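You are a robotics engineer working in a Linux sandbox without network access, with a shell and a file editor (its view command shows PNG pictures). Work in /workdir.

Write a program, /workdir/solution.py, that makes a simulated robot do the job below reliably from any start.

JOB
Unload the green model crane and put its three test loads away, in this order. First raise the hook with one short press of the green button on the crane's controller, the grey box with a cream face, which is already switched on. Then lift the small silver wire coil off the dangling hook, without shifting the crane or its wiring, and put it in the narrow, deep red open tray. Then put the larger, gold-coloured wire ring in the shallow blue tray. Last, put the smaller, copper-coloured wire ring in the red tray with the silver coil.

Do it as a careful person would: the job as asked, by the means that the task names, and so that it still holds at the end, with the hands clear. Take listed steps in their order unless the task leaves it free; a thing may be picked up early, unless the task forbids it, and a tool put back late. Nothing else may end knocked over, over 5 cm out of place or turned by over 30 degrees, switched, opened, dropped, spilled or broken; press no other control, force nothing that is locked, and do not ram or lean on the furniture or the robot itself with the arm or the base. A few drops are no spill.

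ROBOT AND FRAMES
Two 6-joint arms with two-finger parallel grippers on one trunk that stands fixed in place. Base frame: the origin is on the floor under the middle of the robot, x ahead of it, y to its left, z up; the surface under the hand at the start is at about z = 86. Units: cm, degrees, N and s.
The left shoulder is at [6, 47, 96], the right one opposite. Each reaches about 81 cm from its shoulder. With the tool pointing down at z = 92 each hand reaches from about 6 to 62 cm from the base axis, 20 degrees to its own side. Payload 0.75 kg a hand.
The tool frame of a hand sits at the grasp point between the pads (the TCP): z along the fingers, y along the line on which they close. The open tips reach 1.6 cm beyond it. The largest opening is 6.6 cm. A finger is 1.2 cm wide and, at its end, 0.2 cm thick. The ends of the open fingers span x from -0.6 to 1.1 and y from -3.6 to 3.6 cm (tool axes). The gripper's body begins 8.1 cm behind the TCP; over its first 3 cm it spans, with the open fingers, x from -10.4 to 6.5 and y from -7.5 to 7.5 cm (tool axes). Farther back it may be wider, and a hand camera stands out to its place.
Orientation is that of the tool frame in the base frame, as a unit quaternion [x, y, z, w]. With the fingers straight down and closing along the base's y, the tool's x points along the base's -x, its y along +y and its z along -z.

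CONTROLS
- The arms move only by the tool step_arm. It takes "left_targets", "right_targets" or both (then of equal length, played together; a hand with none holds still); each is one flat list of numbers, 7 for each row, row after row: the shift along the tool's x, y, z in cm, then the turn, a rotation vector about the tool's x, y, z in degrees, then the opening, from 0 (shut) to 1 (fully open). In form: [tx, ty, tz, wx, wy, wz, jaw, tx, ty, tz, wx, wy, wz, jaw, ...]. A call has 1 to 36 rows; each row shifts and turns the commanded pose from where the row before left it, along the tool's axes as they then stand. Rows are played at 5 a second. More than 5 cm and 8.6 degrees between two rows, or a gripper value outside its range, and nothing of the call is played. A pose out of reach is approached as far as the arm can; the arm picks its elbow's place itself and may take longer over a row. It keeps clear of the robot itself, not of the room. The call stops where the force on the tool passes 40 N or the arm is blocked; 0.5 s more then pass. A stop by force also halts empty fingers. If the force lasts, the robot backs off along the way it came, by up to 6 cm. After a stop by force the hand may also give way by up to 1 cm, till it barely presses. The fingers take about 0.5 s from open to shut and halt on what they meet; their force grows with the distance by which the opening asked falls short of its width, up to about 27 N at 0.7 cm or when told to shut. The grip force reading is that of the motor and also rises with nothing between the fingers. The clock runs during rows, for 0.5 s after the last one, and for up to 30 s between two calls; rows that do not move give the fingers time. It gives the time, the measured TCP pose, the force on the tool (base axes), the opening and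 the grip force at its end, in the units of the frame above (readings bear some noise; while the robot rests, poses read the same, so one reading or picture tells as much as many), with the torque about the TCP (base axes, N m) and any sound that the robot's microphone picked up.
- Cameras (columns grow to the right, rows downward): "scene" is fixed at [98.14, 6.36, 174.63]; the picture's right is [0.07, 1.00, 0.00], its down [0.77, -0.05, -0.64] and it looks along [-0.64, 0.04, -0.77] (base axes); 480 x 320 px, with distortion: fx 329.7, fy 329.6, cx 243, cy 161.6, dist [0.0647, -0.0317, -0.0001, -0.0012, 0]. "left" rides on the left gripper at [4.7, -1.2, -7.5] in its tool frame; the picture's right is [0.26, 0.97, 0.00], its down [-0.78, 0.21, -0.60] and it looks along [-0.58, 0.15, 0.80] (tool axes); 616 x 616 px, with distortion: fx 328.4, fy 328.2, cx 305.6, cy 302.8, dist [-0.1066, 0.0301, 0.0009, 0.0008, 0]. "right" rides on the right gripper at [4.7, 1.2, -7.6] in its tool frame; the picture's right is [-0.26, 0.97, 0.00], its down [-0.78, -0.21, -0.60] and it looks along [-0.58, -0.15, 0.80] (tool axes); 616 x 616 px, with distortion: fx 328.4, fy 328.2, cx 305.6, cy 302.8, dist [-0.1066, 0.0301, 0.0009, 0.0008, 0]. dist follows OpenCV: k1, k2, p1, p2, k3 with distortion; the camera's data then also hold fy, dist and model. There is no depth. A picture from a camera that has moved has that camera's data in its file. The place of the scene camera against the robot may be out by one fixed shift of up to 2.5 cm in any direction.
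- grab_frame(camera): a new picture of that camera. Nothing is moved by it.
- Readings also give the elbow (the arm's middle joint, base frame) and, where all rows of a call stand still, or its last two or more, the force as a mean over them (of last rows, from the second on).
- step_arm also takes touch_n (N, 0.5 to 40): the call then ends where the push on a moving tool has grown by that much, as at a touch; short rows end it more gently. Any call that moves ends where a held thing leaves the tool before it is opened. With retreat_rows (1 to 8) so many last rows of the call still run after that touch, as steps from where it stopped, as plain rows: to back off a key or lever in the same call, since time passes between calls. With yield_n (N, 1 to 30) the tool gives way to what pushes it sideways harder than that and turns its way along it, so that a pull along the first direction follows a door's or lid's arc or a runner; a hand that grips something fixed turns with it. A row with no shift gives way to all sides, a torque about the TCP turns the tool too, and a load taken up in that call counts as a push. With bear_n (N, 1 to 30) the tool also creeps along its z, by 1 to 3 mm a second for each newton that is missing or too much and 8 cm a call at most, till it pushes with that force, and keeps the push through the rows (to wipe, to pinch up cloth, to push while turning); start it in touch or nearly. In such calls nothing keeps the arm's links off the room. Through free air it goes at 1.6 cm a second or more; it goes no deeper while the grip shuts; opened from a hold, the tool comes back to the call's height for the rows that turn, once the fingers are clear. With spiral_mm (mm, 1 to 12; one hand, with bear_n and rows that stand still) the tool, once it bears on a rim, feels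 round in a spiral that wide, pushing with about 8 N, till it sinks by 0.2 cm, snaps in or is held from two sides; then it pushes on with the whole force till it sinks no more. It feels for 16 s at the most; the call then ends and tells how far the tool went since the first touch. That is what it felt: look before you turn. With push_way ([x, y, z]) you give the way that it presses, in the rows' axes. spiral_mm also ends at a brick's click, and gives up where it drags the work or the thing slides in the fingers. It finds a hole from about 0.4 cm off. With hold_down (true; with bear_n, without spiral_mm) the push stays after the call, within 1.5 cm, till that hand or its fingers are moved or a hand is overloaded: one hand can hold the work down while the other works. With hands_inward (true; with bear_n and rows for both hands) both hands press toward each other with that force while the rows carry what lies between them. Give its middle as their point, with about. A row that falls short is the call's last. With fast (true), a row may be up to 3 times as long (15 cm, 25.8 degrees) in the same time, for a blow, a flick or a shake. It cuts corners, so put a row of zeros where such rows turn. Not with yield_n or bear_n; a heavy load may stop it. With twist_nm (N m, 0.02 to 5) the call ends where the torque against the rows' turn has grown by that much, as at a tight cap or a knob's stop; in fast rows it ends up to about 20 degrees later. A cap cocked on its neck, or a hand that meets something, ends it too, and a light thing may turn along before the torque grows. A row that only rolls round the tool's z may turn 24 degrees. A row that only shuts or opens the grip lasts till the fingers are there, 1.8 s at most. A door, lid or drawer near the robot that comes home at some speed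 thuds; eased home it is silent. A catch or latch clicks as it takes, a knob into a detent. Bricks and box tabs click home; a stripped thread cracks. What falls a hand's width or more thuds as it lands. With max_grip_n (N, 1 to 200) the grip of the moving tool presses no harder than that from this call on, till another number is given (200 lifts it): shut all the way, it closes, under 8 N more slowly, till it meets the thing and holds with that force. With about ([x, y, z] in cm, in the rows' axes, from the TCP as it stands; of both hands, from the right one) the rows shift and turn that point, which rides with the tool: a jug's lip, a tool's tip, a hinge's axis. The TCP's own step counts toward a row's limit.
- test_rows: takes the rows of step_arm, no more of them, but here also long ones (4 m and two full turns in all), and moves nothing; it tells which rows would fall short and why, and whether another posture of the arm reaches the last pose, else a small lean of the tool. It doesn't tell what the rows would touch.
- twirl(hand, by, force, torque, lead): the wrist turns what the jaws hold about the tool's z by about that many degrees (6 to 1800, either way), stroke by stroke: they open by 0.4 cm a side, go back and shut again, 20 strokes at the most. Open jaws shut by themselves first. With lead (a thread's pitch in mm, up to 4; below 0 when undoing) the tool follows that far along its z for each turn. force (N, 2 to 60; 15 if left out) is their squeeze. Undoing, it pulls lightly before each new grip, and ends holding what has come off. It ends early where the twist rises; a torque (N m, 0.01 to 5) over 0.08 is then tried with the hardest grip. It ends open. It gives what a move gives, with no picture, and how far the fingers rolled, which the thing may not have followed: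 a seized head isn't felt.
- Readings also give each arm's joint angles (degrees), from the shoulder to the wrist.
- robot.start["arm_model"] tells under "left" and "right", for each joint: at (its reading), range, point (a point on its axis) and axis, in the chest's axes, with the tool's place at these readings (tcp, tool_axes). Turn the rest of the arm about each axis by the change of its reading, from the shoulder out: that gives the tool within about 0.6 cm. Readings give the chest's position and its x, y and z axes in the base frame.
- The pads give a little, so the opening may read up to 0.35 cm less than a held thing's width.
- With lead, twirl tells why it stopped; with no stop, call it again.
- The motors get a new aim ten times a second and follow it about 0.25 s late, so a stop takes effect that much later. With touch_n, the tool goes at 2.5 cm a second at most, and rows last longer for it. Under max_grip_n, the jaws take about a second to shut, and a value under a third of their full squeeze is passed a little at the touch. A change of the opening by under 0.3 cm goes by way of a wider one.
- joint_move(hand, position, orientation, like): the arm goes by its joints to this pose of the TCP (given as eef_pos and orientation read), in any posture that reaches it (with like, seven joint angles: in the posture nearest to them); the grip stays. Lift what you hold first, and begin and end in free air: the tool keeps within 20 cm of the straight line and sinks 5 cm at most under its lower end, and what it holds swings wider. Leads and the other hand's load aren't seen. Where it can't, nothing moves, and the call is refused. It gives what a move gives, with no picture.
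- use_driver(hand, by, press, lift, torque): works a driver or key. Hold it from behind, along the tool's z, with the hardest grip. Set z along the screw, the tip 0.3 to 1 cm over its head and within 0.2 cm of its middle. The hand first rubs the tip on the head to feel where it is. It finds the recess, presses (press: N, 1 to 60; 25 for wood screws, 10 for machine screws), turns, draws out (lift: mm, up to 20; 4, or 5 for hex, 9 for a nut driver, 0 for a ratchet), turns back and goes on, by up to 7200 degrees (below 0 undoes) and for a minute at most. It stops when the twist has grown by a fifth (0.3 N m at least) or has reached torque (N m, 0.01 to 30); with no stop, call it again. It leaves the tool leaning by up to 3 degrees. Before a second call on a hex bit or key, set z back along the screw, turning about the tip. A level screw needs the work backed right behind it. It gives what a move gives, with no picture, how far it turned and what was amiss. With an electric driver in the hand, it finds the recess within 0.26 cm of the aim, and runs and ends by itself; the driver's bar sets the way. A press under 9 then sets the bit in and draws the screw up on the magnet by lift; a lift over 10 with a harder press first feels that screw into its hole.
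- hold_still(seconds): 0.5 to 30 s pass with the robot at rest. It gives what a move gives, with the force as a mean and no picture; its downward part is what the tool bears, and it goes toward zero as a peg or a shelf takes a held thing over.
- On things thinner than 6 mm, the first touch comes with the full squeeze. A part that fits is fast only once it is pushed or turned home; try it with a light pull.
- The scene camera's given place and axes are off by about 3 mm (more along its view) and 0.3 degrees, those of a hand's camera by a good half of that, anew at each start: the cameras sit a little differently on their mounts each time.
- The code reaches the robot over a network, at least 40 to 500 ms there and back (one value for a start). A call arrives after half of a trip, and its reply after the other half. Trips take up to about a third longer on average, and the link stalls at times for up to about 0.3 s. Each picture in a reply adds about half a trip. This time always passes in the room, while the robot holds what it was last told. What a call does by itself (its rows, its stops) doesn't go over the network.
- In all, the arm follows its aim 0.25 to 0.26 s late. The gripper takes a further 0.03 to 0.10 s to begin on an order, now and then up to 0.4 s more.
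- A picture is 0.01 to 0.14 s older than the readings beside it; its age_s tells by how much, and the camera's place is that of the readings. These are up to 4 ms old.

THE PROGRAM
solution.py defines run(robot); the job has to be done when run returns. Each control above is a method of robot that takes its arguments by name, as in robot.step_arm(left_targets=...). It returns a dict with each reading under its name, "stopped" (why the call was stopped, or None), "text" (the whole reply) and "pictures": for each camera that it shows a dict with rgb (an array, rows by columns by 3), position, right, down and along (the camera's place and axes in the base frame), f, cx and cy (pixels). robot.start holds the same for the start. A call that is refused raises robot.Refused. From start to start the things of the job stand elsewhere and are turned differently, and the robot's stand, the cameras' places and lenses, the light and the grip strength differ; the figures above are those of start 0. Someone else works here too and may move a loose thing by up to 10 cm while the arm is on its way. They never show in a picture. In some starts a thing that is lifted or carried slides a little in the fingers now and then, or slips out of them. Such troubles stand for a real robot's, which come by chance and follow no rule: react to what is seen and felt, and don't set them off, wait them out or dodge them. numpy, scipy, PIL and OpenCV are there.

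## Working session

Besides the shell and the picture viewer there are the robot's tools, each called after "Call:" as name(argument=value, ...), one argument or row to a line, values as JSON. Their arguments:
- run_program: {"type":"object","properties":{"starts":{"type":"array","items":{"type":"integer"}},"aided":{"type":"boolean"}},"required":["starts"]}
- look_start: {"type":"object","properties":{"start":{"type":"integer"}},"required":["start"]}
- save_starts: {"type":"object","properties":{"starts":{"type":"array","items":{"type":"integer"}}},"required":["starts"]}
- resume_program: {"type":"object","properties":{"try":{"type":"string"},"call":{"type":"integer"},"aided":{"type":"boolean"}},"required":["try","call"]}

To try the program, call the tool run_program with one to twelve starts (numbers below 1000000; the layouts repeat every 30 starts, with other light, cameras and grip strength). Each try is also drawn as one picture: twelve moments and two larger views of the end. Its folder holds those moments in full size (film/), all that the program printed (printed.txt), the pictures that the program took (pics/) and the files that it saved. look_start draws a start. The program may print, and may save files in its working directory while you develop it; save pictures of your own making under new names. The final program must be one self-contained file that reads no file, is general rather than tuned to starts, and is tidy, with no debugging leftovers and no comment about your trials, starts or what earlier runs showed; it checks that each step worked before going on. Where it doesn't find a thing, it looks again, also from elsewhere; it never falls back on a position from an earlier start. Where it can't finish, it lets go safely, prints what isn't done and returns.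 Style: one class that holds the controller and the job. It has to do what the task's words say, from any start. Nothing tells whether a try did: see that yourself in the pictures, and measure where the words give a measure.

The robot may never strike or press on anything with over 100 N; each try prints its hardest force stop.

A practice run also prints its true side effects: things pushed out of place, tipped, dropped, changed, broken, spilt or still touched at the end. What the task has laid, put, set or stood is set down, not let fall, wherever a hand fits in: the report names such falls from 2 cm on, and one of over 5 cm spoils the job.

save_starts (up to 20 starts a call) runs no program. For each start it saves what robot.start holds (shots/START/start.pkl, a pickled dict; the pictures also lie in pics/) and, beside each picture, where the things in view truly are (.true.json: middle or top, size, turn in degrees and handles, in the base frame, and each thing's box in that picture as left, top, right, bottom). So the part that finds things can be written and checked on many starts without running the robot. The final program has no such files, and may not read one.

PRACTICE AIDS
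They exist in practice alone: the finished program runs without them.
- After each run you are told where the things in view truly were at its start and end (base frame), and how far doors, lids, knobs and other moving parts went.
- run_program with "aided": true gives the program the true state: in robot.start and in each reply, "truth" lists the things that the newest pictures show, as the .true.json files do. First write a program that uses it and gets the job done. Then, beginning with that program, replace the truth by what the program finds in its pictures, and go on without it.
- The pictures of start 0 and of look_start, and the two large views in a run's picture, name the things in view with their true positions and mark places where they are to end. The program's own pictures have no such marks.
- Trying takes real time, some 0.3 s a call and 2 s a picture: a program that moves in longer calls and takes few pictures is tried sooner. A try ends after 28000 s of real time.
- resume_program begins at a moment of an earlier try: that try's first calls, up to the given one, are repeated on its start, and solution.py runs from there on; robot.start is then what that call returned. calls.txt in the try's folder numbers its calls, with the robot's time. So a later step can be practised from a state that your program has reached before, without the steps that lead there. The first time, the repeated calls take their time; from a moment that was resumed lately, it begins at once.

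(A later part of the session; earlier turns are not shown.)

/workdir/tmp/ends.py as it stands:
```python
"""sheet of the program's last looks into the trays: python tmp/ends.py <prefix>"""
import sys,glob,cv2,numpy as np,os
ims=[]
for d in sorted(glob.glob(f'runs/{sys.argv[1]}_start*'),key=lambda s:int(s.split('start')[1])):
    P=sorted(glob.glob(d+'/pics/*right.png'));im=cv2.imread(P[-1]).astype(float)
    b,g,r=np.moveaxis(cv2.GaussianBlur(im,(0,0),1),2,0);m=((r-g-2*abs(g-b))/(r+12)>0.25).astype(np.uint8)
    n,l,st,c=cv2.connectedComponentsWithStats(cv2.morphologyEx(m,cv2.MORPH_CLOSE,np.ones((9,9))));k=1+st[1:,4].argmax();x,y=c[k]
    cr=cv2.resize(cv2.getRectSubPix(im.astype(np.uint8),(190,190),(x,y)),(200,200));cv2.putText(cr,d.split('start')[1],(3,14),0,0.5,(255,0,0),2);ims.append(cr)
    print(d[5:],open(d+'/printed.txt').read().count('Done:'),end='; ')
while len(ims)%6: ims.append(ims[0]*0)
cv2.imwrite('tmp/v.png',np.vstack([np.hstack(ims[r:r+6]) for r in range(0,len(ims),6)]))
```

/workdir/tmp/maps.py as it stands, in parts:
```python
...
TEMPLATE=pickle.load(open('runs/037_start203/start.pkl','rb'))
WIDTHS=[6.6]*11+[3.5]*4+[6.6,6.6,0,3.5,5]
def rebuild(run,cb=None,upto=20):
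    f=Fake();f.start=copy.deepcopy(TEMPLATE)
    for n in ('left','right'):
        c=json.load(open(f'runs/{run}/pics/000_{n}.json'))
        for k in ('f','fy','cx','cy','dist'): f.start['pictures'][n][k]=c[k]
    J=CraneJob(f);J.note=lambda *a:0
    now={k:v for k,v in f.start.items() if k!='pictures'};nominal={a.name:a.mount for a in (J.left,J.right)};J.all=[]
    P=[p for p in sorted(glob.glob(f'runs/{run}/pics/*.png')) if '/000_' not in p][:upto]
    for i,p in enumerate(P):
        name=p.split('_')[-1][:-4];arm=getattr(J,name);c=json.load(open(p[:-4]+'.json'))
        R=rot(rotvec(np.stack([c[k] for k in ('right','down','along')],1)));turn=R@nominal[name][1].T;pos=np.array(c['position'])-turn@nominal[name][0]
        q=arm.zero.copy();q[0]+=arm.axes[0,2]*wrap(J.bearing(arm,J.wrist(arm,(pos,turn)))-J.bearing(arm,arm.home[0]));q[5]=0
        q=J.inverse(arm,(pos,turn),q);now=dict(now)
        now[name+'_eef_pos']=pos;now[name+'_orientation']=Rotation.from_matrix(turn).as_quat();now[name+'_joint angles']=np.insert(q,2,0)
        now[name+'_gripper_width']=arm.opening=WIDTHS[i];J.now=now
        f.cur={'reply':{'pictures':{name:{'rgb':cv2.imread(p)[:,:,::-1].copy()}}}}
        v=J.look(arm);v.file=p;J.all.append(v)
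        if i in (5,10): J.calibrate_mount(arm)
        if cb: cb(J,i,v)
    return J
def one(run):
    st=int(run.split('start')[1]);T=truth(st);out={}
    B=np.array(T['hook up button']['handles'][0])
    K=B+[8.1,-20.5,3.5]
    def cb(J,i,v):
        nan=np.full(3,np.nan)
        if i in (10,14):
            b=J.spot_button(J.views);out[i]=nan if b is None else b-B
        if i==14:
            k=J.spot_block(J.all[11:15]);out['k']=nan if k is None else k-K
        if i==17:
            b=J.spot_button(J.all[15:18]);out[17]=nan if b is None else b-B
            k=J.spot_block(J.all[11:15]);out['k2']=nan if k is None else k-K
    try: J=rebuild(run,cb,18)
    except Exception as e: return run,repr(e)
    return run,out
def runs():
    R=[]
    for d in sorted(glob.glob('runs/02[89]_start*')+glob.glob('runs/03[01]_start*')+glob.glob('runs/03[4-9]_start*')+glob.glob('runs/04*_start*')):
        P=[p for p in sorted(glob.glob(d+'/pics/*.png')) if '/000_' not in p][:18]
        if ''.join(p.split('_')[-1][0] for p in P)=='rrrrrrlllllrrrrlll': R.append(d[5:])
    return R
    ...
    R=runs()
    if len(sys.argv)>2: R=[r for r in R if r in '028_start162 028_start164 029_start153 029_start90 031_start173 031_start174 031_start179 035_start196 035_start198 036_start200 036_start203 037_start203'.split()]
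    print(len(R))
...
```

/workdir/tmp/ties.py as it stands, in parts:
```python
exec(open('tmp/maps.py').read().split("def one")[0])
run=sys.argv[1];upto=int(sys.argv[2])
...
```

Call:
run_program(
  starts=[210,211,212,213,214,215,216,217,218,233],
)

```text
start 210: the program ran to its end; ended at 251 s after 121 calls; force stops 0; side effects: none; picture: runs/038_start210/film.png
truly, at the start (base frame, cm): hook up button middle [54.2, 10.0, 90.3], slid to -0.0 (shut 0.0, open 0.3); solder coil middle [62.3, -10.5, 91.7], turned -118.0 degrees; small red tray middle [31.1, -9.6, 87.0], turned 2.0 degrees; brass wire coil middle [42.7, -27.0, 86.2], turned -90.0 degrees; blue load tray middle [41.5, -10.3, 86.4], turned -47.0 degrees; blue shop towel middle [37.3, 56.3, 86.1]; crane controller plug middle [55.3, 64.0, 90.3], turned -90.0 degrees; crane controller cord middle [51.7, 45.1, 87.0]; steel rule middle [62.3, -21.7, 86.0], turned -77.0 degrees; crane boom middle [67.0, -15.4, 95.2], turned to -0.0 degrees (shut 0.0, open 360.0); big flat screwdriver middle [68.0, -34.8, 87.5], turned 63.0 degrees; connector box middle [60.2, -10.9, 88.0], turned -85.0 degrees; model crane middle [66.4, -17.0, 89.8], turned -90.0 degrees; cell tester middle [56.5, -54.5, 87.1], turned -90.0 degrees; slewing gear middle [66.2, -15.1, 88.1], turned to -0.0 degrees (shut 0.0, open 360.0); test button middle [58.5, -57.2, 88.4], slid to -0.0 (shut 0.0, open 0.3)
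truly, at the end (base frame, cm): hook up button middle [54.2, 10.0, 90.3], slid to -0.0 (shut 0.0, open 0.3); solder coil middle [31.4, -10.0, 86.6], turned -124.0 degrees; small red tray middle [31.1, -9.6, 87.0], turned 2.0 degrees; brass wire coil middle [41.3, -10.2, 86.6], turned -86.0 degrees; blue load tray middle [41.5, -10.3, 86.4], turned -47.0 degrees; copper wire coil middle [30.9, -9.5, 86.9], turned -135.0 degrees; blue shop towel middle [37.3, 56.3, 86.1]; crane controller cord middle [51.7, 45.1, 87.0]; hoist line middle [62.4, -10.5, 98.0], slid to -1.67 (shut -4.4, open 6.9); swing left button middle [54.2, 17.4, 90.3], slid to -0.0 (shut 0.0, open 0.3); crane hook middle [62.4, -10.5, 95.4], turned to 4.7 degrees (shut -100.0, open 100.0); connector box middle [60.2, -10.9, 88.0], turned -85.0 degrees; steel rule middle [62.3, -21.7, 86.0], turned -77.0 degrees; swing right button middle [54.2, 14.4, 90.3], slid to -0.0 (shut 0.0, open 0.3); practice circuit board middle [61.8, 32.0, 86.5], turned -90.0 degrees; control cable middle [56.7, -2.7, 86.3]
truly, parts that move: hook up button slides from 0 (shut) to 3 (open) mm: -0 at the start, -0 to -0 on the way, -0 at the end; crane boom turns from 0 (shut) to 360 (open) degrees: -0 at the start, -0 to -0 on the way, -0 at the end; slewing gear turns from 0 (shut) to 360 (open) degrees: -0 at the start, -0 to -0 on the way, -0 at the end; test button slides from 0 (shut) to 3 (open) mm: -0 at the start, -0 to -0 on the way, -0 at the end; swing left button slides from 0 (shut) to 3 (open) mm: -0 at the start, -0 to -0 on the way, -0 at the end; swing right button slides from 0 (shut) to 3 (open) mm: -0 at the start, -0 to -0 on the way, -0 at the end; crane power switch turns from -12 (shut) to 12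 (open) degrees: 12 at the start, 12 to 12 on the way, 12 at the end; hoist line slides from -44 (shut) to 69 (open) mm: 0 at the start, -16.7 to 0 on the way, -16.7 at the end
Done: raise the hook
Done: put the silver load in the red tray
Done: put the gold load in the blue tray
Done: put the copper load in the red tray

start 211: the program ran to its end; ended at 252 s after 114 calls; force stops 0; side effects: none; picture: runs/038_start211/film.png
truly, at the start (base frame, cm): hook up button middle [54.2, 15.0, 90.3], slid to -0.0 (shut 0.0, open 0.3); solder coil middle [62.3, -5.5, 91.7], turned -118.0 degrees; small red tray middle [35.0, -11.0, 87.0], turned -133.0 degrees; brass wire coil middle [42.7, -22.0, 86.2], turned -90.0 degrees; blue load tray middle [32.1, -2.8, 86.4], turned 163.0 degrees; copper wire coil middle [47.7, -12.0, 86.2], turned -90.0 degrees; blue shop towel middle [37.3, 61.3, 86.1]; crane controller plug middle [55.3, 69.0, 90.3], turned -90.0 degrees; crane controller cord middle [51.7, 50.1, 87.0]; hoist line middle [62.3, -5.5, 96.3], slid to 0.0 (shut -4.4, open 6.9); crane hook middle [62.3, -5.5, 93.7], turned to -0.0 degrees (shut -100.0, open 100.0); connector box middle [60.2, -5.9, 88.0], turned -85.0 degrees; steel rule middle [62.3, -16.7, 86.0], turned -77.0 degrees; control cable middle [56.7, 2.3, 86.3]; crane boom middle [67.0, -10.4, 95.2], turned to -0.0 degrees (shut 0.0, open 360.0); driver board middle [62.2, -3.1, 87.0], turned -90.0 degrees
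truly, at the end (base frame, cm): hook up button middle [54.2, 15.0, 90.3], slid to -0.0 (shut 0.0, open 0.3); solder coil middle [35.5, -11.1, 86.6], turned -71.0 degrees; small red tray middle [35.0, -11.0, 87.0], turned -133.0 degrees; brass wire coil middle [31.9, -2.8, 86.6], turned -64.0 degrees; blue load tray middle [32.1, -2.8, 86.4], turned 163.0 degrees; copper wire coil middle [34.8, -10.8, 86.8], turned -88.0 degrees; crane controller cord middle [51.7, 50.1, 87.0]; blue shop towel middle [37.3, 61.3, 86.1]; swing left button middle [54.2, 22.4, 90.3], slid to -0.0 (shut 0.0, open 0.3); swing right button middle [54.2, 19.4, 90.3], slid to -0.0 (shut 0.0, open 0.3); crane power switch middle [57.9, 22.1, 90.3], turned to 12.0 degrees (shut -12.0, open 12.0); steel rule middle [62.3, -16.7, 86.0], turned -77.0 degrees; hoist line middle [62.3, -5.5, 97.9], slid to -1.56 (shut -4.4, open 6.9); practice circuit board middle [61.8, 37.0, 86.5], turned -90.0 degrees; crane hook middle [62.3, -5.5, 95.3], turned to 3.0 degrees (shut -100.0, open 100.0); crane controller middle [55.8, 17.2, 88.0], turned -90.0 degrees
truly, parts that move: hook up button slides from 0 (shut) to 3 (open) mm: -0 at the start, -0 to -0 on the way, -0 at the end; hoist line slides from -44 (shut) to 69 (open) mm: 0 at the start, -15.6 to 0 on the way, -15.6 at the end; crane hook turns from -100 (shut) to 100 (open) degrees: -0 at the start, -0 to 3 on the way, 3 at the end; crane boom turns from 0 (shut) to 360 (open) degrees: -0 at the start, -0 to -0 on the way, -0 at the end; swing left button slides from 0 (shut) to 3 (open) mm: -0 at the start, -0 to -0 on the way, -0 at the end; swing right button slides from 0 (shut) to 3 (open) mm: -0 at the start, -0 to -0 on the way, -0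 at the end; crane power switch turns from -12 (shut) to 12 (open) degrees: 12 at the start, 12 to 12 on the way, 12 at the end; hook down button slides from 0 (shut) to 3 (open) mm: -0 at the start, -0 to -0 on the way, -0 at the end
Done: raise the hook
Done: put the silver load in the red tray
Done: put the gold load in the blue tray
Done: put the copper load in the red tray

start 212: the program ran to its end; ended at 263 s after 120 calls; force stops 0; side effects: none; picture: runs/038_start212/film.png
truly, at the start (base frame, cm): hook up button middle [54.2, 5.0, 90.3], slid to -0.0 (shut 0.0, open 0.3); small red tray middle [33.5, -7.6, 87.0], turned 10.0 degrees; brass wire coil middle [42.7, -32.0, 86.2], turned -90.0 degrees; blue load tray middle [42.5, -12.6, 86.4], turned 114.0 degrees; copper wire coil middle [47.7, -22.0, 86.2], turned -90.0 degrees; crane controller plug middle [55.3, 59.0, 90.3], turned -90.0 degrees; blue shop towel middle [37.3, 51.3, 86.1]; crane controller cord middle [51.7, 40.1, 87.0]; steel rule middle [62.3, -26.7, 86.0], turned -77.0 degrees; big flat screwdriver middle [68.0, -39.8, 87.5], turned 63.0 degrees; hoist line middle [62.3, -15.5, 96.3], slid to 0.0 (shut -4.4, open 6.9); crane boom middle [67.0, -20.4, 95.2], turned to -0.0 degrees (shut 0.0, open 360.0); cell tester middle [56.5, -59.5, 87.1], turned -90.0 degrees; connector box middle [60.2, -15.9, 88.0], turned -85.0 degrees; model crane middle [66.4, -22.0, 89.8], turned -90.0 degrees; AA cell middle [64.6, -56.2, 86.7], turned -6.0 degrees
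truly, at the end (base frame, cm): hook up button middle [54.2, 5.0, 90.3], slid to -0.0 (shut 0.0, open 0.3); solder coil middle [33.2, -7.3, 86.6], turned 149.0 degrees; small red tray middle [33.5, -7.6, 87.0], turned 10.0 degrees; blue load tray middle [42.5, -12.6, 86.4], turned 114.0 degrees; copper wire coil middle [33.2, -7.4, 86.9], turned -129.0 degrees; blue shop towel middle [37.3, 51.3, 86.1]; crane controller cord middle [51.7, 40.1, 87.0]; hoist line middle [62.4, -15.5, 97.9], slid to -1.64 (shut -4.4, open 6.9); crane hook middle [62.4, -15.5, 95.4], turned to -0.8 degrees (shut -100.0, open 100.0); connector box middle [60.2, -15.9, 88.0], turned -85.0 degrees; control cable middle [56.7, -7.7, 86.3]; steel rule middle [62.3, -26.7, 86.0], turned -77.0 degrees; red wire middle [62.5, -13.1, 87.9]; swing left button middle [54.2, 12.4, 90.3], slid to -0.0 (shut 0.0, open 0.3); crane boom middle [67.0, -20.4, 95.2], turned to -0.0 degrees (shut 0.0, open 360.0); driver board middle [62.2, -13.1, 87.0], turned -90.0 degrees
truly, parts that move: hook up button slides from 0 (shut) to 3 (open) mm: -0 at the start, -0 to -0 on the way, -0 at the end; hoist line slides from -44 (shut) to 69 (open) mm: 0 at the start, -16.4 to 0 on the way, -16.4 at the end; crane boom turns from 0 (shut) to 360 (open) degrees: -0 at the start, -0 to -0 on the way, -0 at the end; hook down button slides from 0 (shut) to 3 (open) mm: -0 at the start, -0 to -0 on the way, -0 at the end; swing left button slides from 0 (shut) to 3 (open) mm: -0 at the start, -0 to -0 on the way, -0 at the end; crane hook turns from -100 (shut) to 100 (open) degrees: -0 at the start, -1.2 to -0 on the way, -0.8 at the end; swing right button slides from 0 (shut) to 3 (open) mm: -0 at the start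, -0 to -0 on the way, -0 at the end; speed dial turns from -60 (shut) to 60 (open) degrees: -0 at the start, -0 to -0 on the way, 0 at the end
Done: raise the hook
Done: put the silver load in the red tray
Done: put the gold load in the blue tray
Done: put the copper load in the red tray

start 213: the program ran to its end; ended at 265 s after 128 calls; force stops 0; side effects: none; picture: runs/038_start213/film.png
truly, at the start (base frame, cm): hook up button middle [49.2, 10.0, 90.3], slid to -0.0 (shut 0.0, open 0.3); solder coil middle [57.3, -10.5, 91.7], turned -118.0 degrees; small red tray middle [40.5, -2.0, 87.0], turned -164.0 degrees; brass wire coil middle [37.7, -27.0, 86.2], turned -90.0 degrees; blue load tray middle [43.8, -11.9, 86.4], turned -142.0 degrees; copper wire coil middle [42.7, -17.0, 86.2], turned -90.0 degrees; crane controller plug middle [50.3, 64.0, 90.3], turned -90.0 degrees; blue shop towel middle [32.3, 56.3, 86.1]; crane controller cord middle [46.7, 45.1, 87.0]; hoist line middle [57.3, -10.5, 96.3], slid to 0.0 (shut -4.4, open 6.9); crane hook middle [57.3, -10.5, 93.7], turned to -0.0 degrees (shut -100.0, open 100.0); soldering iron rest middle [62.1, 49.0, 88.3], turned -90.0 degrees; solder reel middle [68.0, 61.0, 87.4], turned -90.0 degrees; soldering iron middle [62.6, 49.0, 89.7], turned 180.0 degrees; connector box middle [55.2, -10.9, 88.0], turned -85.0 degrees; crane boom middle [62.0, -15.4, 95.2], turned to -0.0 degrees (shut 0.0, open 360.0)
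truly, at the end (base frame, cm): hook up button middle [49.2, 10.0, 90.3], slid to -0.0 (shut 0.0, open 0.3); solder coil middle [40.8, -2.2, 86.6], turned -107.0 degrees; small red tray middle [40.5, -2.0, 87.0], turned -164.0 degrees; brass wire coil middle [43.6, -12.1, 86.6], turned -25.0 degrees; blue load tray middle [43.8, -11.9, 86.4], turned -142.0 degrees; copper wire coil middle [40.6, -1.8, 86.9], turned -162.0 degrees; crane controller cord middle [46.7, 45.1, 87.0]; blue shop towel middle [32.3, 56.3, 86.1]; hoist line middle [57.4, -10.5, 98.7], slid to -1.06 (shut -3.0, open 4.6); hoist line middle [57.4, -10.5, 97.9], slid to -1.59 (shut -4.4, open 6.9); crane hook middle [57.3, -10.5, 95.3], turned to 5.4 degrees (shut -100.0, open 100.0); swing left button middle [49.2, 17.4, 90.3], slid to -0.0 (shut 0.0, open 0.3); connector box middle [55.2, -10.9, 88.0], turned -85.0 degrees; steel rule middle [57.3, -21.7, 86.0], turned -77.0 degrees; swing right button middle [49.2, 14.4, 90.3], slid to -0.0 (shut 0.0, open 0.3); crane boom middle [62.0, -15.4, 95.2], turned to 0.0 degrees (shut 0.0, open 360.0)
truly, parts that move: hook up button slides from 0 (shut) to 3 (open) mm: -0 at the start, -0 to -0 on the way, -0 at the end; hoist line slides from -44 (shut) to 69 (open) mm: 0 at the start, -18.2 to 0 on the way, -15.9 at the end; crane hook turns from -100 (shut) to 100 (open) degrees: -0 at the start, -1.1 to 23.7 on the way, 5.4 at the end; crane boom turns from 0 (shut) to 360 (open) degrees: -0 at the start, -0 to -0 on the way, 0 at the end; swing left button slides from 0 (shut) to 3 (open) mm: -0 at the start, -0 to -0 on the way, -0 at the end; swing right button slides from 0 (shut) to 3 (open) mm: -0 at the start, -0 to -0 on the way,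 -0 at the end; crane power switch turns from -12 (shut) to 12 (open) degrees: 12 at the start, 12 to 12 on the way, 12 at the end; winch drum turns from -587 (shut) to 928 (open) degrees: 0 at the start, -216.7 to 0 on the way, -216.6 at the end
Done: raise the hook
Done: put the silver load in the red tray
Done: put the gold load in the blue tray
Done: put the copper load in the red tray

start 214: the program ran to its end; ended at 246 s after 114 calls; force stops 0; side effects: none; picture: runs/038_start214/film.png
truly, at the start (base frame, cm): hook up button middle [54.2, 15.0, 90.3], slid to -0.0 (shut 0.0, open 0.3); solder coil middle [62.3, -5.5, 91.7], turned -118.0 degrees; small red tray middle [52.3, -7.3, 87.0], turned -82.0 degrees; brass wire coil middle [42.7, -22.0, 86.2], turned -90.0 degrees; blue load tray middle [31.3, -6.7, 86.4], turned 0.0 degrees; copper wire coil middle [47.7, -12.0, 86.2], turned -90.0 degrees; blue shop towel middle [37.3, 61.3, 86.1]; crane controller plug middle [55.3, 69.0, 90.3], turned -90.0 degrees; crane controller cord middle [51.7, 50.1, 87.0]; hoist line middle [62.3, -5.5, 96.3], slid to 0.0 (shut -4.4, open 6.9); crane hook middle [62.3, -5.5, 93.7], turned to -0.0 degrees (shut -100.0, open 100.0); soldering iron rest middle [67.1, 54.0, 88.3], turned -90.0 degrees; connector box middle [60.2, -5.9, 88.0], turned -85.0 degrees; control cable middle [56.7, 2.3, 86.3]; hook down button middle [54.2, 12.0, 90.3], slid to -0.0 (shut 0.0, open 0.3); soldering iron middle [67.6, 54.0, 89.7], turned 180.0 degrees
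truly, at the end (base frame, cm): hook up button middle [54.2, 15.0, 90.3], slid to -0.0 (shut 0.0, open 0.3); solder coil middle [52.1, -7.2, 86.6], turned -120.0 degrees; small red tray middle [52.3, -7.3, 87.0], turned -82.0 degrees; brass wire coil middle [31.1, -6.8, 86.6], turned -60.0 degrees; blue load tray middle [31.3, -6.7, 86.4], turned 1.0 degrees; copper wire coil middle [52.8, -7.5, 86.9], turned -42.0 degrees; crane controller cord middle [51.7, 50.1, 87.0]; blue shop towel middle [37.3, 61.3, 86.1]; swing left button middle [54.2, 22.4, 90.3], slid to -0.0 (shut 0.0, open 0.3); swing right button middle [54.2, 19.4, 90.3], slid to -0.0 (shut 0.0, open 0.3); crane power switch middle [57.9, 22.1, 90.3], turned to 12.0 degrees (shut -12.0, open 12.0); practice circuit board middle [61.8, 37.0, 86.5], turned -90.0 degrees; crane controller middle [55.8, 17.2, 88.0], turned -90.0 degrees; steel rule middle [62.3, -16.7, 86.0], turned -77.0 degrees; hoist line middle [62.3, -5.4, 97.9], slid to -1.64 (shut -4.4, open 6.9); hook down button middle [54.2, 12.0, 90.3], slid to -0.0 (shut 0.0, open 0.3)
truly, parts that move: hook up button slides from 0 (shut) to 3 (open) mm: -0 at the start, -0 to -0 on the way, -0 at the end; hoist line slides from -44 (shut) to 69 (open) mm: 0 at the start, -16.4 to 0 on the way, -16.4 at the end; crane hook turns from -100 (shut) to 100 (open) degrees: -0 at the start, -5.2 to 0.1 on the way, 0.1 at the end; hook down button slides from 0 (shut) to 3 (open) mm: -0 at the start, -0 to -0 on the way, -0 at the end; swing left button slides from 0 (shut) to 3 (open) mm: -0 at the start, -0 to -0 on the way, -0 at the end; swing right button slides from 0 (shut) to 3 (open) mm: -0 at the start, -0 to -0 on the way, -0 at the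 end; crane power switch turns from -12 (shut) to 12 (open) degrees: 12 at the start, 12 to 12 on the way, 12 at the end; speed dial turns from -60 (shut) to 60 (open) degrees: -0 at the start, -0 to -0 on the way, -0 at the end
Done: raise the hook
Done: put the silver load in the red tray
Done: put the gold load in the blue tray
Done: put the copper load in the red tray

start 215: the program ran to its end; ended at 281 s after 117 calls; force stops 0; side effects: none; picture: runs/038_start215/film.png
truly, at the start (base frame, cm): hook up button middle [54.2, 15.0, 90.3], slid to -0.0 (shut 0.0, open 0.3); solder coil middle [62.3, -5.5, 91.7], turned -118.0 degrees; small red tray middle [40.5, -3.0, 87.0], turned 152.0 degrees; brass wire coil middle [42.7, -22.0, 86.2], turned -90.0 degrees; blue load tray middle [31.5, -5.8, 86.4], turned 18.0 degrees; copper wire coil middle [47.7, -12.0, 86.2], turned -90.0 degrees; blue shop towel middle [37.3, 61.3, 86.1]; crane controller plug middle [55.3, 69.0, 90.3], turned -90.0 degrees; crane controller cord middle [51.7, 50.1, 87.0]; hoist line middle [62.3, -5.5, 96.3], slid to 0.0 (shut -4.4, open 6.9); crane hook middle [62.3, -5.5, 93.7], turned to -0.0 degrees (shut -100.0, open 100.0); soldering iron rest middle [67.1, 54.0, 88.3], turned -90.0 degrees; connector box middle [60.2, -5.9, 88.0], turned -85.0 degrees; soldering iron middle [67.7, 54.0, 89.7], turned 180.0 degrees; crane boom middle [67.0, -10.4, 95.2], turned to -0.0 degrees (shut 0.0, open 360.0); solder reel middle [73.0, 66.0, 87.4], turned -90.0 degrees
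truly, at the end (base frame, cm): hook up button middle [54.2, 15.0, 90.3], slid to -0.0 (shut 0.0, open 0.3); solder coil middle [40.4, -3.5, 86.6], turned -163.0 degrees; small red tray middle [40.5, -3.0, 87.0], turned 152.0 degrees; brass wire coil middle [31.3, -6.0, 86.6], turned -36.0 degrees; blue load tray middle [31.5, -5.8, 86.4], turned 18.0 degrees; copper wire coil middle [40.7, -2.7, 86.8], turned -172.0 degrees; crane controller cord middle [51.7, 50.1, 87.0]; blue shop towel middle [37.3, 61.3, 86.1]; swing left button middle [54.2, 22.4, 90.3], slid to -0.0 (shut 0.0, open 0.3); swing right button middle [54.2, 19.4, 90.3], slid to -0.0 (shut 0.0, open 0.3); crane power switch middle [57.9, 22.1, 90.3], turned to 12.0 degrees (shut -12.0, open 12.0); steel rule middle [62.3, -16.7, 86.0], turned -77.0 degrees; practice circuit board middle [61.8, 37.0, 86.5], turned -90.0 degrees; hoist line middle [62.4, -5.5, 97.9], slid to -1.6 (shut -4.4, open 6.9); crane controller middle [55.8, 17.2, 88.0], turned -90.0 degrees; crane hook middle [62.3, -5.5, 95.3], turned to 2.5 degrees (shut -100.0, open 100.0)
truly, parts that move: hook up button slides from 0 (shut) to 3 (open) mm: -0 at the start, -0 to -0 on the way, -0 at the end; hoist line slides from -44 (shut) to 69 (open) mm: 0 at the start, -16 to 0 on the way, -16 at the end; crane hook turns from -100 (shut) to 100 (open) degrees: -0 at the start, -1 to 2.5 on the way, 2.5 at the end; crane boom turns from 0 (shut) to 360 (open) degrees: -0 at the start, -0 to -0 on the way, 0 at the end; swing left button slides from 0 (shut) to 3 (open) mm: -0 at the start, -0 to -0 on the way, -0 at the end; swing right button slides from 0 (shut) to 3 (open) mm: -0 at the start, -0 to -0 on the way, -0 at the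 end; crane power switch turns from -12 (shut) to 12 (open) degrees: 12 at the start, 12 to 12 on the way, 12 at the end; hook down button slides from 0 (shut) to 3 (open) mm: -0 at the start, -0 to -0 on the way, -0 at the end
Done: raise the hook
Done: put the silver load in the red tray
Done: put the gold load in the blue tray
Done: put the copper load in the red tray

start 216: the program ran to its end; ended at 276 s after 114 calls; force stops 0; side effects: none; picture: runs/038_start216/film.png
truly, at the start (base frame, cm): hook up button middle [54.2, 15.0, 90.3], slid to -0.0 (shut 0.0, open 0.3); solder coil middle [62.3, -5.5, 91.7], turned -118.0 degrees; small red tray middle [31.5, 6.9, 87.0], turned 140.0 degrees; brass wire coil middle [42.7, -22.0, 86.2], turned -90.0 degrees; blue load tray middle [37.8, -20.6, 86.4], turned 179.0 degrees; copper wire coil middle [47.7, -12.0, 86.2], turned -90.0 degrees; blue shop towel middle [37.3, 61.3, 86.1]; crane controller plug middle [55.3, 69.0, 90.3], turned -90.0 degrees; crane controller cord middle [51.7, 50.1, 87.0]; soldering iron rest middle [67.1, 54.0, 88.3], turned -90.0 degrees; connector box middle [60.2, -5.9, 88.0], turned -85.0 degrees; soldering iron middle [67.6, 54.0, 89.7], turned 180.0 degrees; crane boom middle [67.0, -10.4, 95.2], turned to -0.0 degrees (shut 0.0, open 360.0); steel rule middle [62.3, -16.7, 86.0], turned -77.0 degrees; solder reel middle [73.0, 66.0, 87.4], turned -90.0 degrees; control cable middle [56.7, 2.3, 86.3]
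truly, at the end (base frame, cm): hook up button middle [54.2, 15.0, 90.3], slid to -0.0 (shut 0.0, open 0.3); solder coil middle [31.7, 7.3, 86.6], turned -98.0 degrees; small red tray middle [31.5, 6.9, 87.0], turned 140.0 degrees; brass wire coil middle [37.9, -20.7, 86.6], turned 39.0 degrees; blue load tray middle [37.8, -20.6, 86.4], turned 179.0 degrees; crane controller cord middle [51.7, 50.1, 87.0]; blue shop towel middle [37.3, 61.3, 86.1]; swing left button middle [54.2, 22.4, 90.3], slid to -0.0 (shut 0.0, open 0.3); swing right button middle [54.2, 19.4, 90.3], slid to -0.0 (shut 0.0, open 0.3); crane power switch middle [57.9, 22.1, 90.3], turned to 12.0 degrees (shut -12.0, open 12.0); practice circuit board middle [61.8, 37.0, 86.5], turned -90.0 degrees; crane controller middle [55.8, 17.2, 88.0], turned -90.0 degrees; steel rule middle [62.3, -16.7, 86.0], turned -77.0 degrees; hoist line middle [62.3, -5.4, 97.9], slid to -1.63 (shut -4.4, open 6.9); crane hook middle [62.3, -5.4, 95.3], turned to 1.7 degrees (shut -100.0, open 100.0); connector box middle [60.2, -5.9, 88.0], turned -85.0 degrees
truly, parts that move: hook up button slides from 0 (shut) to 3 (open) mm: -0 at the start, -0 to -0 on the way, -0 at the end; crane boom turns from 0 (shut) to 360 (open) degrees: -0 at the start, -0 to -0 on the way, 0 at the end; swing left button slides from 0 (shut) to 3 (open) mm: -0 at the start, -0 to -0 on the way, -0 at the end; swing right button slides from 0 (shut) to 3 (open) mm: -0 at the start, -0 to -0 on the way, -0 at the end; crane power switch turns from -12 (shut) to 12 (open) degrees: 12 at the start, 12 to 12 on the way, 12 at the end; hook down button slides from 0 (shut) to 3 (open) mm: -0 at the start, -0 to -0 on the way, -0 at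 the end; speed dial turns from -60 (shut) to 60 (open) degrees: -0 at the start, -0 to -0 on the way, -0 at the end; hoist line slides from -44 (shut) to 69 (open) mm: 0 at the start, -16.3 to 0 on the way, -16.3 at the end
Done: raise the hook
Done: put the silver load in the red tray
Done: put the gold load in the blue tray
Done: put the copper load in the red tray

start 217: the program ran to its end; ended at 256 s after 115 calls; force stops 0; side effects: none; picture: runs/038_start217/film.png
truly, at the start (base frame, cm): hook up button middle [49.2, 15.0, 90.3], slid to -0.0 (shut 0.0, open 0.3); small red tray middle [46.3, -3.1, 87.0], turned 20.0 degrees; brass wire coil middle [37.7, -22.0, 86.2], turned -90.0 degrees; blue load tray middle [30.5, -16.8, 86.4], turned 177.0 degrees; crane controller plug middle [50.3, 69.0, 90.3], turned -90.0 degrees; blue shop towel middle [32.3, 61.3, 86.1]; crane controller cord middle [46.7, 50.1, 87.0]; soldering iron rest middle [62.1, 54.0, 88.3], turned -90.0 degrees; soldering iron middle [62.6, 54.0, 89.7], turned 180.0 degrees; solder reel middle [68.0, 66.0, 87.4], turned -90.0 degrees; crane boom middle [62.0, -10.4, 95.2], turned to -0.0 degrees (shut 0.0, open 360.0); connector box middle [55.2, -5.9, 88.0], turned -85.0 degrees; steel rule middle [57.3, -16.7, 86.0], turned -77.0 degrees; soldering station switch middle [65.9, 44.0, 92.5], turned to -12.0 degrees (shut -12.0, open 12.0); practice circuit board middle [56.8, 37.0, 86.5], turned -90.0 degrees; model crane middle [61.4, -12.0, 89.8], turned -90.0 degrees
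truly, at the end (base frame, cm): hook up button middle [49.2, 15.0, 90.3], slid to -0.0 (shut 0.0, open 0.3); solder coil middle [46.3, -3.4, 86.6], turned -156.0 degrees; small red tray middle [46.3, -3.1, 87.0], turned 20.0 degrees; brass wire coil middle [30.2, -17.0, 86.6], turned -71.0 degrees; blue load tray middle [30.5, -16.8, 86.4], turned 177.0 degrees; crane controller cord middle [46.7, 50.1, 87.0]; swing left button middle [49.2, 22.4, 90.3], slid to -0.0 (shut 0.0, open 0.3); blue shop towel middle [32.3, 61.3, 86.1]; swing right button middle [49.2, 19.4, 90.3], slid to -0.0 (shut 0.0, open 0.3); crane power switch middle [52.9, 22.1, 90.3], turned to 12.0 degrees (shut -12.0, open 12.0); hoist line middle [57.3, -5.4, 98.0], slid to -1.66 (shut -4.4, open 6.9); steel rule middle [57.3, -16.7, 86.0], turned -77.0 degrees; crane hook middle [57.3, -5.4, 95.4], turned to -2.4 degrees (shut -100.0, open 100.0); practice circuit board middle [56.8, 37.0, 86.5], turned -90.0 degrees; connector box middle [55.2, -5.9, 88.0], turned -85.0 degrees; crane controller middle [50.8, 17.2, 88.0], turned -90.0 degrees
truly, parts that move: hook up button slides from 0 (shut) to 3 (open) mm: -0 at the start, -0 to -0 on the way, -0 at the end; crane boom turns from 0 (shut) to 360 (open) degrees: -0 at the start, -0 to -0 on the way, -0 at the end; soldering station switch turns from -12 (shut) to 12 (open) degrees: -12 at the start, -12 to -12 on the way, -12 at the end; swing left button slides from 0 (shut) to 3 (open) mm: -0 at the start, -0 to -0 on the way, -0 at the end; swing right button slides from 0 (shut) to 3 (open) mm: -0 at the start, -0 to -0 on the way, -0 at the end; crane power switch turns from -12 (shut) to 12 (open) degrees: 12 at the start, 12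 to 12 on the way, 12 at the end; hook down button slides from 0 (shut) to 3 (open) mm: -0 at the start, -0 to -0 on the way, -0 at the end; speed dial turns from -60 (shut) to 60 (open) degrees: -0 at the start, -0 to -0 on the way, -0 at the end
Done: raise the hook
Done: put the silver load in the red tray
Done: put the gold load in the blue tray
Done: put the copper load in the red tray

start 218: the program ran to its end; ended at 261 s after 119 calls; force stops 0; side effects: none; picture: runs/038_start218/film.png
truly, at the start (base frame, cm): hook up button middle [54.2, 10.0, 90.3], slid to -0.0 (shut 0.0, open 0.3); small red tray middle [43.8, -15.5, 87.0], turned 91.0 degrees; brass wire coil middle [42.7, -27.0, 86.2], turned -90.0 degrees; blue load tray middle [35.0, -28.2, 86.4], turned -18.0 degrees; copper wire coil middle [47.7, -17.0, 86.2], turned -90.0 degrees; blue shop towel middle [37.3, 56.3, 86.1]; crane controller plug middle [55.3, 64.0, 90.3], turned -90.0 degrees; crane controller cord middle [51.7, 45.1, 87.0]; soldering iron rest middle [67.1, 49.0, 88.3], turned -90.0 degrees; soldering iron middle [67.6, 49.0, 89.7], turned 180.0 degrees; solder reel middle [73.0, 61.0, 87.4], turned -90.0 degrees; steel rule middle [62.3, -21.7, 86.0], turned -77.0 degrees; crane boom middle [67.0, -15.4, 95.2], turned to -0.0 degrees (shut 0.0, open 360.0); connector box middle [60.2, -10.9, 88.0], turned -85.0 degrees; practice circuit board middle [61.8, 32.0, 86.5], turned -90.0 degrees; model crane middle [66.4, -17.0, 89.8], turned -90.0 degrees
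truly, at the end (base frame, cm): hook up button middle [54.2, 10.0, 90.3], slid to -0.0 (shut 0.0, open 0.3); solder coil middle [44.2, -15.3, 86.6], turned -36.0 degrees; small red tray middle [43.8, -15.5, 87.0], turned 91.0 degrees; brass wire coil middle [34.7, -28.2, 86.6], turned -82.0 degrees; blue load tray middle [35.0, -28.2, 86.4], turned -18.0 degrees; copper wire coil middle [44.0, -15.5, 86.9], turned 48.0 degrees; blue shop towel middle [37.3, 56.3, 86.1]; crane controller cord middle [51.7, 45.1, 87.0]; hoist line middle [62.4, -10.5, 98.0], slid to -1.65 (shut -4.4, open 6.9); crane hook middle [62.3, -10.5, 95.4], turned to 3.0 degrees (shut -100.0, open 100.0); connector box middle [60.2, -10.9, 88.0], turned -85.0 degrees; swing left button middle [54.2, 17.4, 90.3], slid to -0.0 (shut 0.0, open 0.3); steel rule middle [62.3, -21.7, 86.0], turned -77.0 degrees; control cable middle [56.7, -2.7, 86.3]; swing right button middle [54.2, 14.4, 90.3], slid to -0.0 (shut 0.0, open 0.3); practice circuit board middle [61.8, 32.0, 86.5], turned -90.0 degrees
truly, parts that move: hook up button slides from 0 (shut) to 3 (open) mm: -0 at the start, -0 to -0 on the way, -0 at the end; crane boom turns from 0 (shut) to 360 (open) degrees: -0 at the start, -0 to -0 on the way, -0 at the end; swing left button slides from 0 (shut) to 3 (open) mm: -0 at the start, -0 to -0 on the way, -0 at the end; swing right button slides from 0 (shut) to 3 (open) mm: -0 at the start, -0 to -0 on the way, -0 at the end; crane power switch turns from -12 (shut) to 12 (open) degrees: 12 at the start, 12 to 12 on the way, 12 at the end; hoist line slides from -44 (shut) to 69 (open) mm: 0 at the start, -16.5 to 0 on the way, -16.5 at the end; crane hook turns from -100 (shut)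 to 100 (open) degrees: -0 at the start, -0.2 to 3 on the way, 3 at the end; hook down button slides from 0 (shut) to 3 (open) mm: -0 at the start, -0 to -0 on the way, -0 at the end
Done: raise the hook
Done: put the silver load in the red tray
Done: put the gold load in the blue tray
Done: put the copper load in the red tray

start 233: the program ran to its end; ended at 263 s after 116 calls; force stops 0; side effects: none; picture: runs/038_start233/film.png
truly, at the start (base frame, cm): hook up button middle [49.2, 15.0, 90.3], slid to -0.0 (shut 0.0, open 0.3); solder coil middle [57.3, -5.5, 91.7], turned -118.0 degrees; small red tray middle [32.0, -2.9, 87.0], turned -1.0 degrees; brass wire coil middle [37.7, -22.0, 86.2], turned -90.0 degrees; blue load tray middle [44.2, -6.4, 86.4], turned -31.0 degrees; copper wire coil middle [42.7, -12.0, 86.2], turned -90.0 degrees; crane controller plug middle [50.3, 69.0, 90.3], turned -90.0 degrees; blue shop towel middle [32.3, 61.3, 86.1]; crane controller cord middle [46.7, 50.1, 87.0]; hoist line middle [57.3, -5.5, 96.3], slid to 0.0 (shut -4.4, open 6.9); crane hook middle [57.3, -5.5, 93.7], turned to -0.0 degrees (shut -100.0, open 100.0); connector box middle [55.2, -5.9, 88.0], turned -85.0 degrees; steel rule middle [57.3, -16.7, 86.0], turned -77.0 degrees; crane boom middle [62.0, -10.4, 95.2], turned to -0.0 degrees (shut 0.0, open 360.0); control cable middle [51.7, 2.3, 86.3]; model crane middle [61.4, -12.0, 89.8], turned -90.0 degrees
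truly, at the end (base frame, cm): hook up button middle [49.2, 15.0, 90.3], slid to -0.0 (shut 0.0, open 0.3); solder coil middle [32.1, -2.9, 86.6], turned -127.0 degrees; small red tray middle [32.0, -2.9, 87.0], turned -1.0 degrees; brass wire coil middle [43.9, -6.4, 86.6], turned -82.0 degrees; blue load tray middle [44.2, -6.4, 86.4], turned -31.0 degrees; copper wire coil middle [32.0, -2.8, 86.9], turned -138.0 degrees; crane controller cord middle [46.7, 50.1, 87.0]; swing left button middle [49.2, 22.4, 90.3], slid to -0.0 (shut 0.0, open 0.3); blue shop towel middle [32.3, 61.3, 86.1]; swing right button middle [49.2, 19.4, 90.3], slid to -0.0 (shut 0.0, open 0.3); crane power switch middle [52.9, 22.1, 90.3], turned to 12.0 degrees (shut -12.0, open 12.0); steel rule middle [57.3, -16.7, 86.0], turned -77.0 degrees; hoist line middle [57.4, -5.5, 97.9], slid to -1.62 (shut -4.4, open 6.9); practice circuit board middle [56.8, 37.0, 86.5], turned -90.0 degrees; crane hook middle [57.4, -5.4, 95.3], turned to 2.6 degrees (shut -100.0, open 100.0); connector box middle [55.2, -5.9, 88.0], turned -85.0 degrees
truly, parts that move: hook up button slides from 0 (shut) to 3 (open) mm: -0 at the start, -0 to -0 on the way, -0 at the end; hoist line slides from -44 (shut) to 69 (open) mm: 0 at the start, -16.2 to 0 on the way, -16.2 at the end; crane hook turns from -100 (shut) to 100 (open) degrees: -0 at the start, -1.3 to 2.6 on the way, 2.6 at the end; crane boom turns from 0 (shut) to 360 (open) degrees: -0 at the start, -0 to -0 on the way, 0 at the end; swing left button slides from 0 (shut) to 3 (open) mm: -0 at the start, -0 to -0 on the way, -0 at the end; swing right button slides from 0 (shut) to 3 (open) mm: -0 at the start, -0 to -0 on the way, -0 at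 the end; crane power switch turns from -12 (shut) to 12 (open) degrees: 12 at the start, 12 to 12 on the way, 12 at the end; hook down button slides from 0 (shut) to 3 (open) mm: -0 at the start, -0 to -0 on the way, -0 at the end
Done: raise the hook
Done: put the silver load in the red tray
Done: put the gold load in the blue tray
Done: put the copper load in the red tray
```

```bash
cd /workdir; python tmp/ends.py 038; echo; python - <<'E'
s=open('tmp/maps.py').read()
s=s.replace("[6.6]*11","[6.6]*12").replace("if i in (5,10): J.cal","if i in (5,11): J.cal").replace("if i in (10,14):","if i in (11,15):").replace("out[i]=","out[i-1]=").replace("i==14","i==15").replace("i==17","i==18").replace("[11:15]","[12:16]").replace("[15:18]","[16:19]").replace("rebuild(run,cb,18)","rebuild(run,cb,19)").replace("[:18]","[:19]").replace("rrrrrrlllllrrrrlll","rrrrrrllllllrrrrlll")
s=s.replace("    if len(sys.argv)>2: R=[r for r in R if r in","    R=[r for r in R if r.startswith(sys.argv[1])]\n    if 0: R=[r for r in R if r in")
s=s.replace("        nan=np.full(3,np.nan)\n","        nan=np.full(3,np.nan)\n        if i==6: out['m']=max(len(J.matches[6,k][0]) for k in range(6));out['e6']=v.error.copy()\n        if i==18: out['e6']=np.abs(out['e6']-J.all[6].error)[:3].max().round(2)\n")
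open('tmp/maps2.py','w').write(s)
E
python tmp/maps2.py 038 all
```

```text
038_start210 4; 038_start211 4; 038_start212 4; 038_start213 4; 038_start214 4; 038_start215 4; 038_start216 4; 038_start217 4; 038_start218 4; 038_start233 4; 
10
038_start210 m 96 e6 0.84 10 [-0.    0.08  0.09] 14 [-0.02  0.07  0.14] k [ 0.06  0.1  -0.3 ] 17 [0.02 0.04 0.11] k2 [ 0.01  0.15 -0.3 ]
038_start211 m 62 e6 0.67 10 [-0.45  0.11  0.18] 14 [-0.66  0.05  0.16] k [-0.62  0.1  -0.28] 17 [-0.53  0.03  0.12] k2 [-0.58  0.04 -0.27]
038_start212 m 54 e6 0.65 10 [-0.38  0.52  0.18] 14 [-0.37  0.52  0.11] k [-0.12  0.64 -0.34] 17 [-0.34  0.52  0.16] k2 [-0.12  0.65 -0.37]
038_start213 m 63 e6 0.18 10 [-0.21  0.3   0.12] 14 [-0.15  0.29  0.16] k [ 0.02  0.41 -0.35] 17 [-0.1   0.29  0.13] k2 [-0.01  0.42 -0.35]
038_start214 m 49 e6 0.48 10 [0.03 0.8  0.24] 14 [0.16 0.84 0.14] k [ 0.41  1.01 -0.29] 17 [0.08 0.9  0.1 ] k2 [ 0.34  1.07 -0.34]
038_start215 m 81 e6 0.79 10 [0.04 0.06 0.17] 14 [0.02 0.02 0.07] k [ 0.11  0.13 -0.33] 17 [0.01 0.04 0.08] k2 [ 0.03  0.14 -0.34]
038_start216 m 71 e6 0.37 10 [-0.33  0.23  0.19] 14 [-0.23  0.24  0.13] k [-0.13  0.34 -0.31] 17 [-0.15  0.27  0.1 ] k2 [-0.17  0.34 -0.32]
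038_start217 m 60 e6 0.37 10 [-0.16 -0.61  0.14] 14 [-0.1  -0.59  0.1 ] k [-0.19 -0.62 -0.32] 17 [-0.06 -0.53  0.12] k2 [-0.15 -0.61 -0.32]
038_start218 m 59 e6 0.47 10 [ 0.04 -0.51  0.13] 14 [ 0.19 -0.48  0.15] k [ 0.06 -0.53 -0.29] 17 [ 0.21 -0.49  0.16] k2 [ 0.   -0.51 -0.31]
038_start233 m 51 e6 0.3 10 [-0.47 -0.3   0.1 ] 14 [-0.4  -0.29  0.15] k [-0.48 -0.31 -0.38] 17 [-0.41 -0.27  0.11] k2 [-0.55 -0.3  -0.37]
10 nan 0 mean [-0.19  0.07  0.15] sd [0.2  0.42 0.04] max z 0.08
14 nan 0 mean [-0.16  0.07  0.13] sd [0.25 0.42 0.03] max z 0.07
17 nan 0 mean [-0.13  0.08  0.12] sd [0.22 0.42 0.02] max z 0.05
k nan 0 mean [-0.09  0.13 -0.32] sd [0.28 0.48 0.03] max z 0.06
k2 nan 0 mean [-0.12  0.14 -0.33] sd [0.26 0.49 0.03] max z 0.06
button-block sd [0.14 0.08 0.04] max [0.27 0.16 0.53]
```

View /workdir/tmp/v.png

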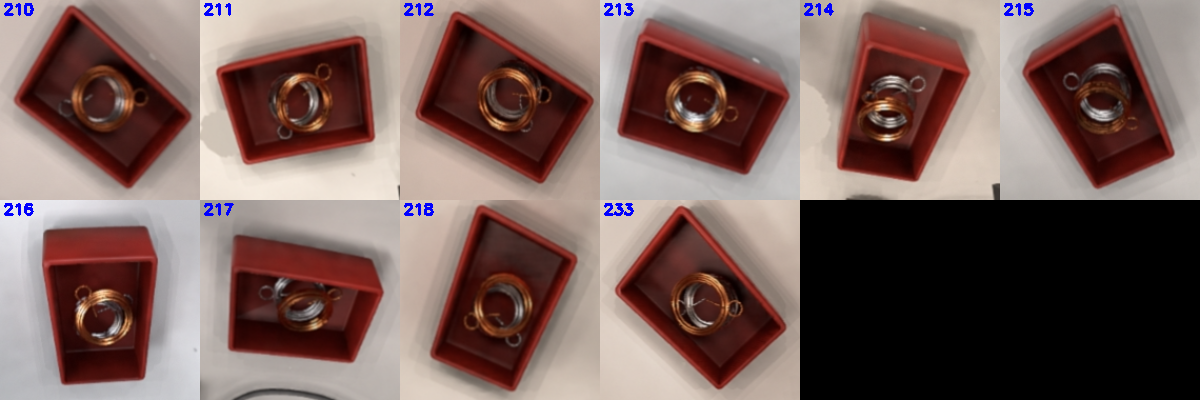

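```bash
cd /workdir; sed -n '40,85p' runs/038_start213/calls.txt | tr '\n' ';'; cat > tmp/two.py <<'E'
import glob,cv2,numpy as np,sys
P=[p for p in sorted(glob.glob(f'runs/{sys.argv[1]}/pics/*.png')) if '/000_' not in p][int(sys.argv[2]):int(sys.argv[3])]
ims=[]
for p in P:
    im=cv2.imread(p);im=cv2.resize(im[110:450,140:480],(330,330));cv2.putText(im,p.split('/')[-1],(3,16),0,0.6,(0,0,255),2);ims.append(im)
while len(ims)%4: ims.append(ims[0]*0)
cv2.imwrite('tmp/v.png',np.vstack([np.hstack(ims[r:r+4]) for r in range(0,len(ims),4)]))
E
python tmp/two.py 038_start213 19 31
```

```text
40 77.2 s step_arm;41 77.2 s grab_frame;42 79.7 s step_arm;43 82.2 s step_arm;44 82.2 s grab_frame;45 85.6 s step_arm;46 87.0 s step_arm;47 89.5 s step_arm;48 91.4 s step_arm;49 91.4 s grab_frame;50 93.5 s step_arm;51 96.7 s step_arm;52 96.8 s grab_frame;53 99.8 s step_arm;54 99.9 s grab_frame;55 101.9 s step_arm;56 104.5 s step_arm;57 106.9 s step_arm;58 108.3 s step_arm;59 109.7 s step_arm;60 111.1 s step_arm;61 112.5 s step_arm;62 115.3 s step_arm;63 119.7 s step_arm;64 122.5 s step_arm;65 123.5 s step_arm;66 123.6 s grab_frame;67 125.6 s step_arm;68 125.7 s grab_frame;69 127.8 s step_arm;70 127.8 s grab_frame;71 129.6 s step_arm;72 129.6 s grab_frame;73 135.2 s step_arm;74 140.0 s step_arm;75 142.7 s step_arm;76 143.7 s step_arm;77 143.8 s grab_frame;78 146.6 s step_arm;79 152.5 s step_arm;80 158.7 s step_arm;81 158.7 s grab_frame;82 161.6 s step_arm;83 164.2 s step_arm;84 165.8 s step_arm;85 169.1 s step_arm;
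```

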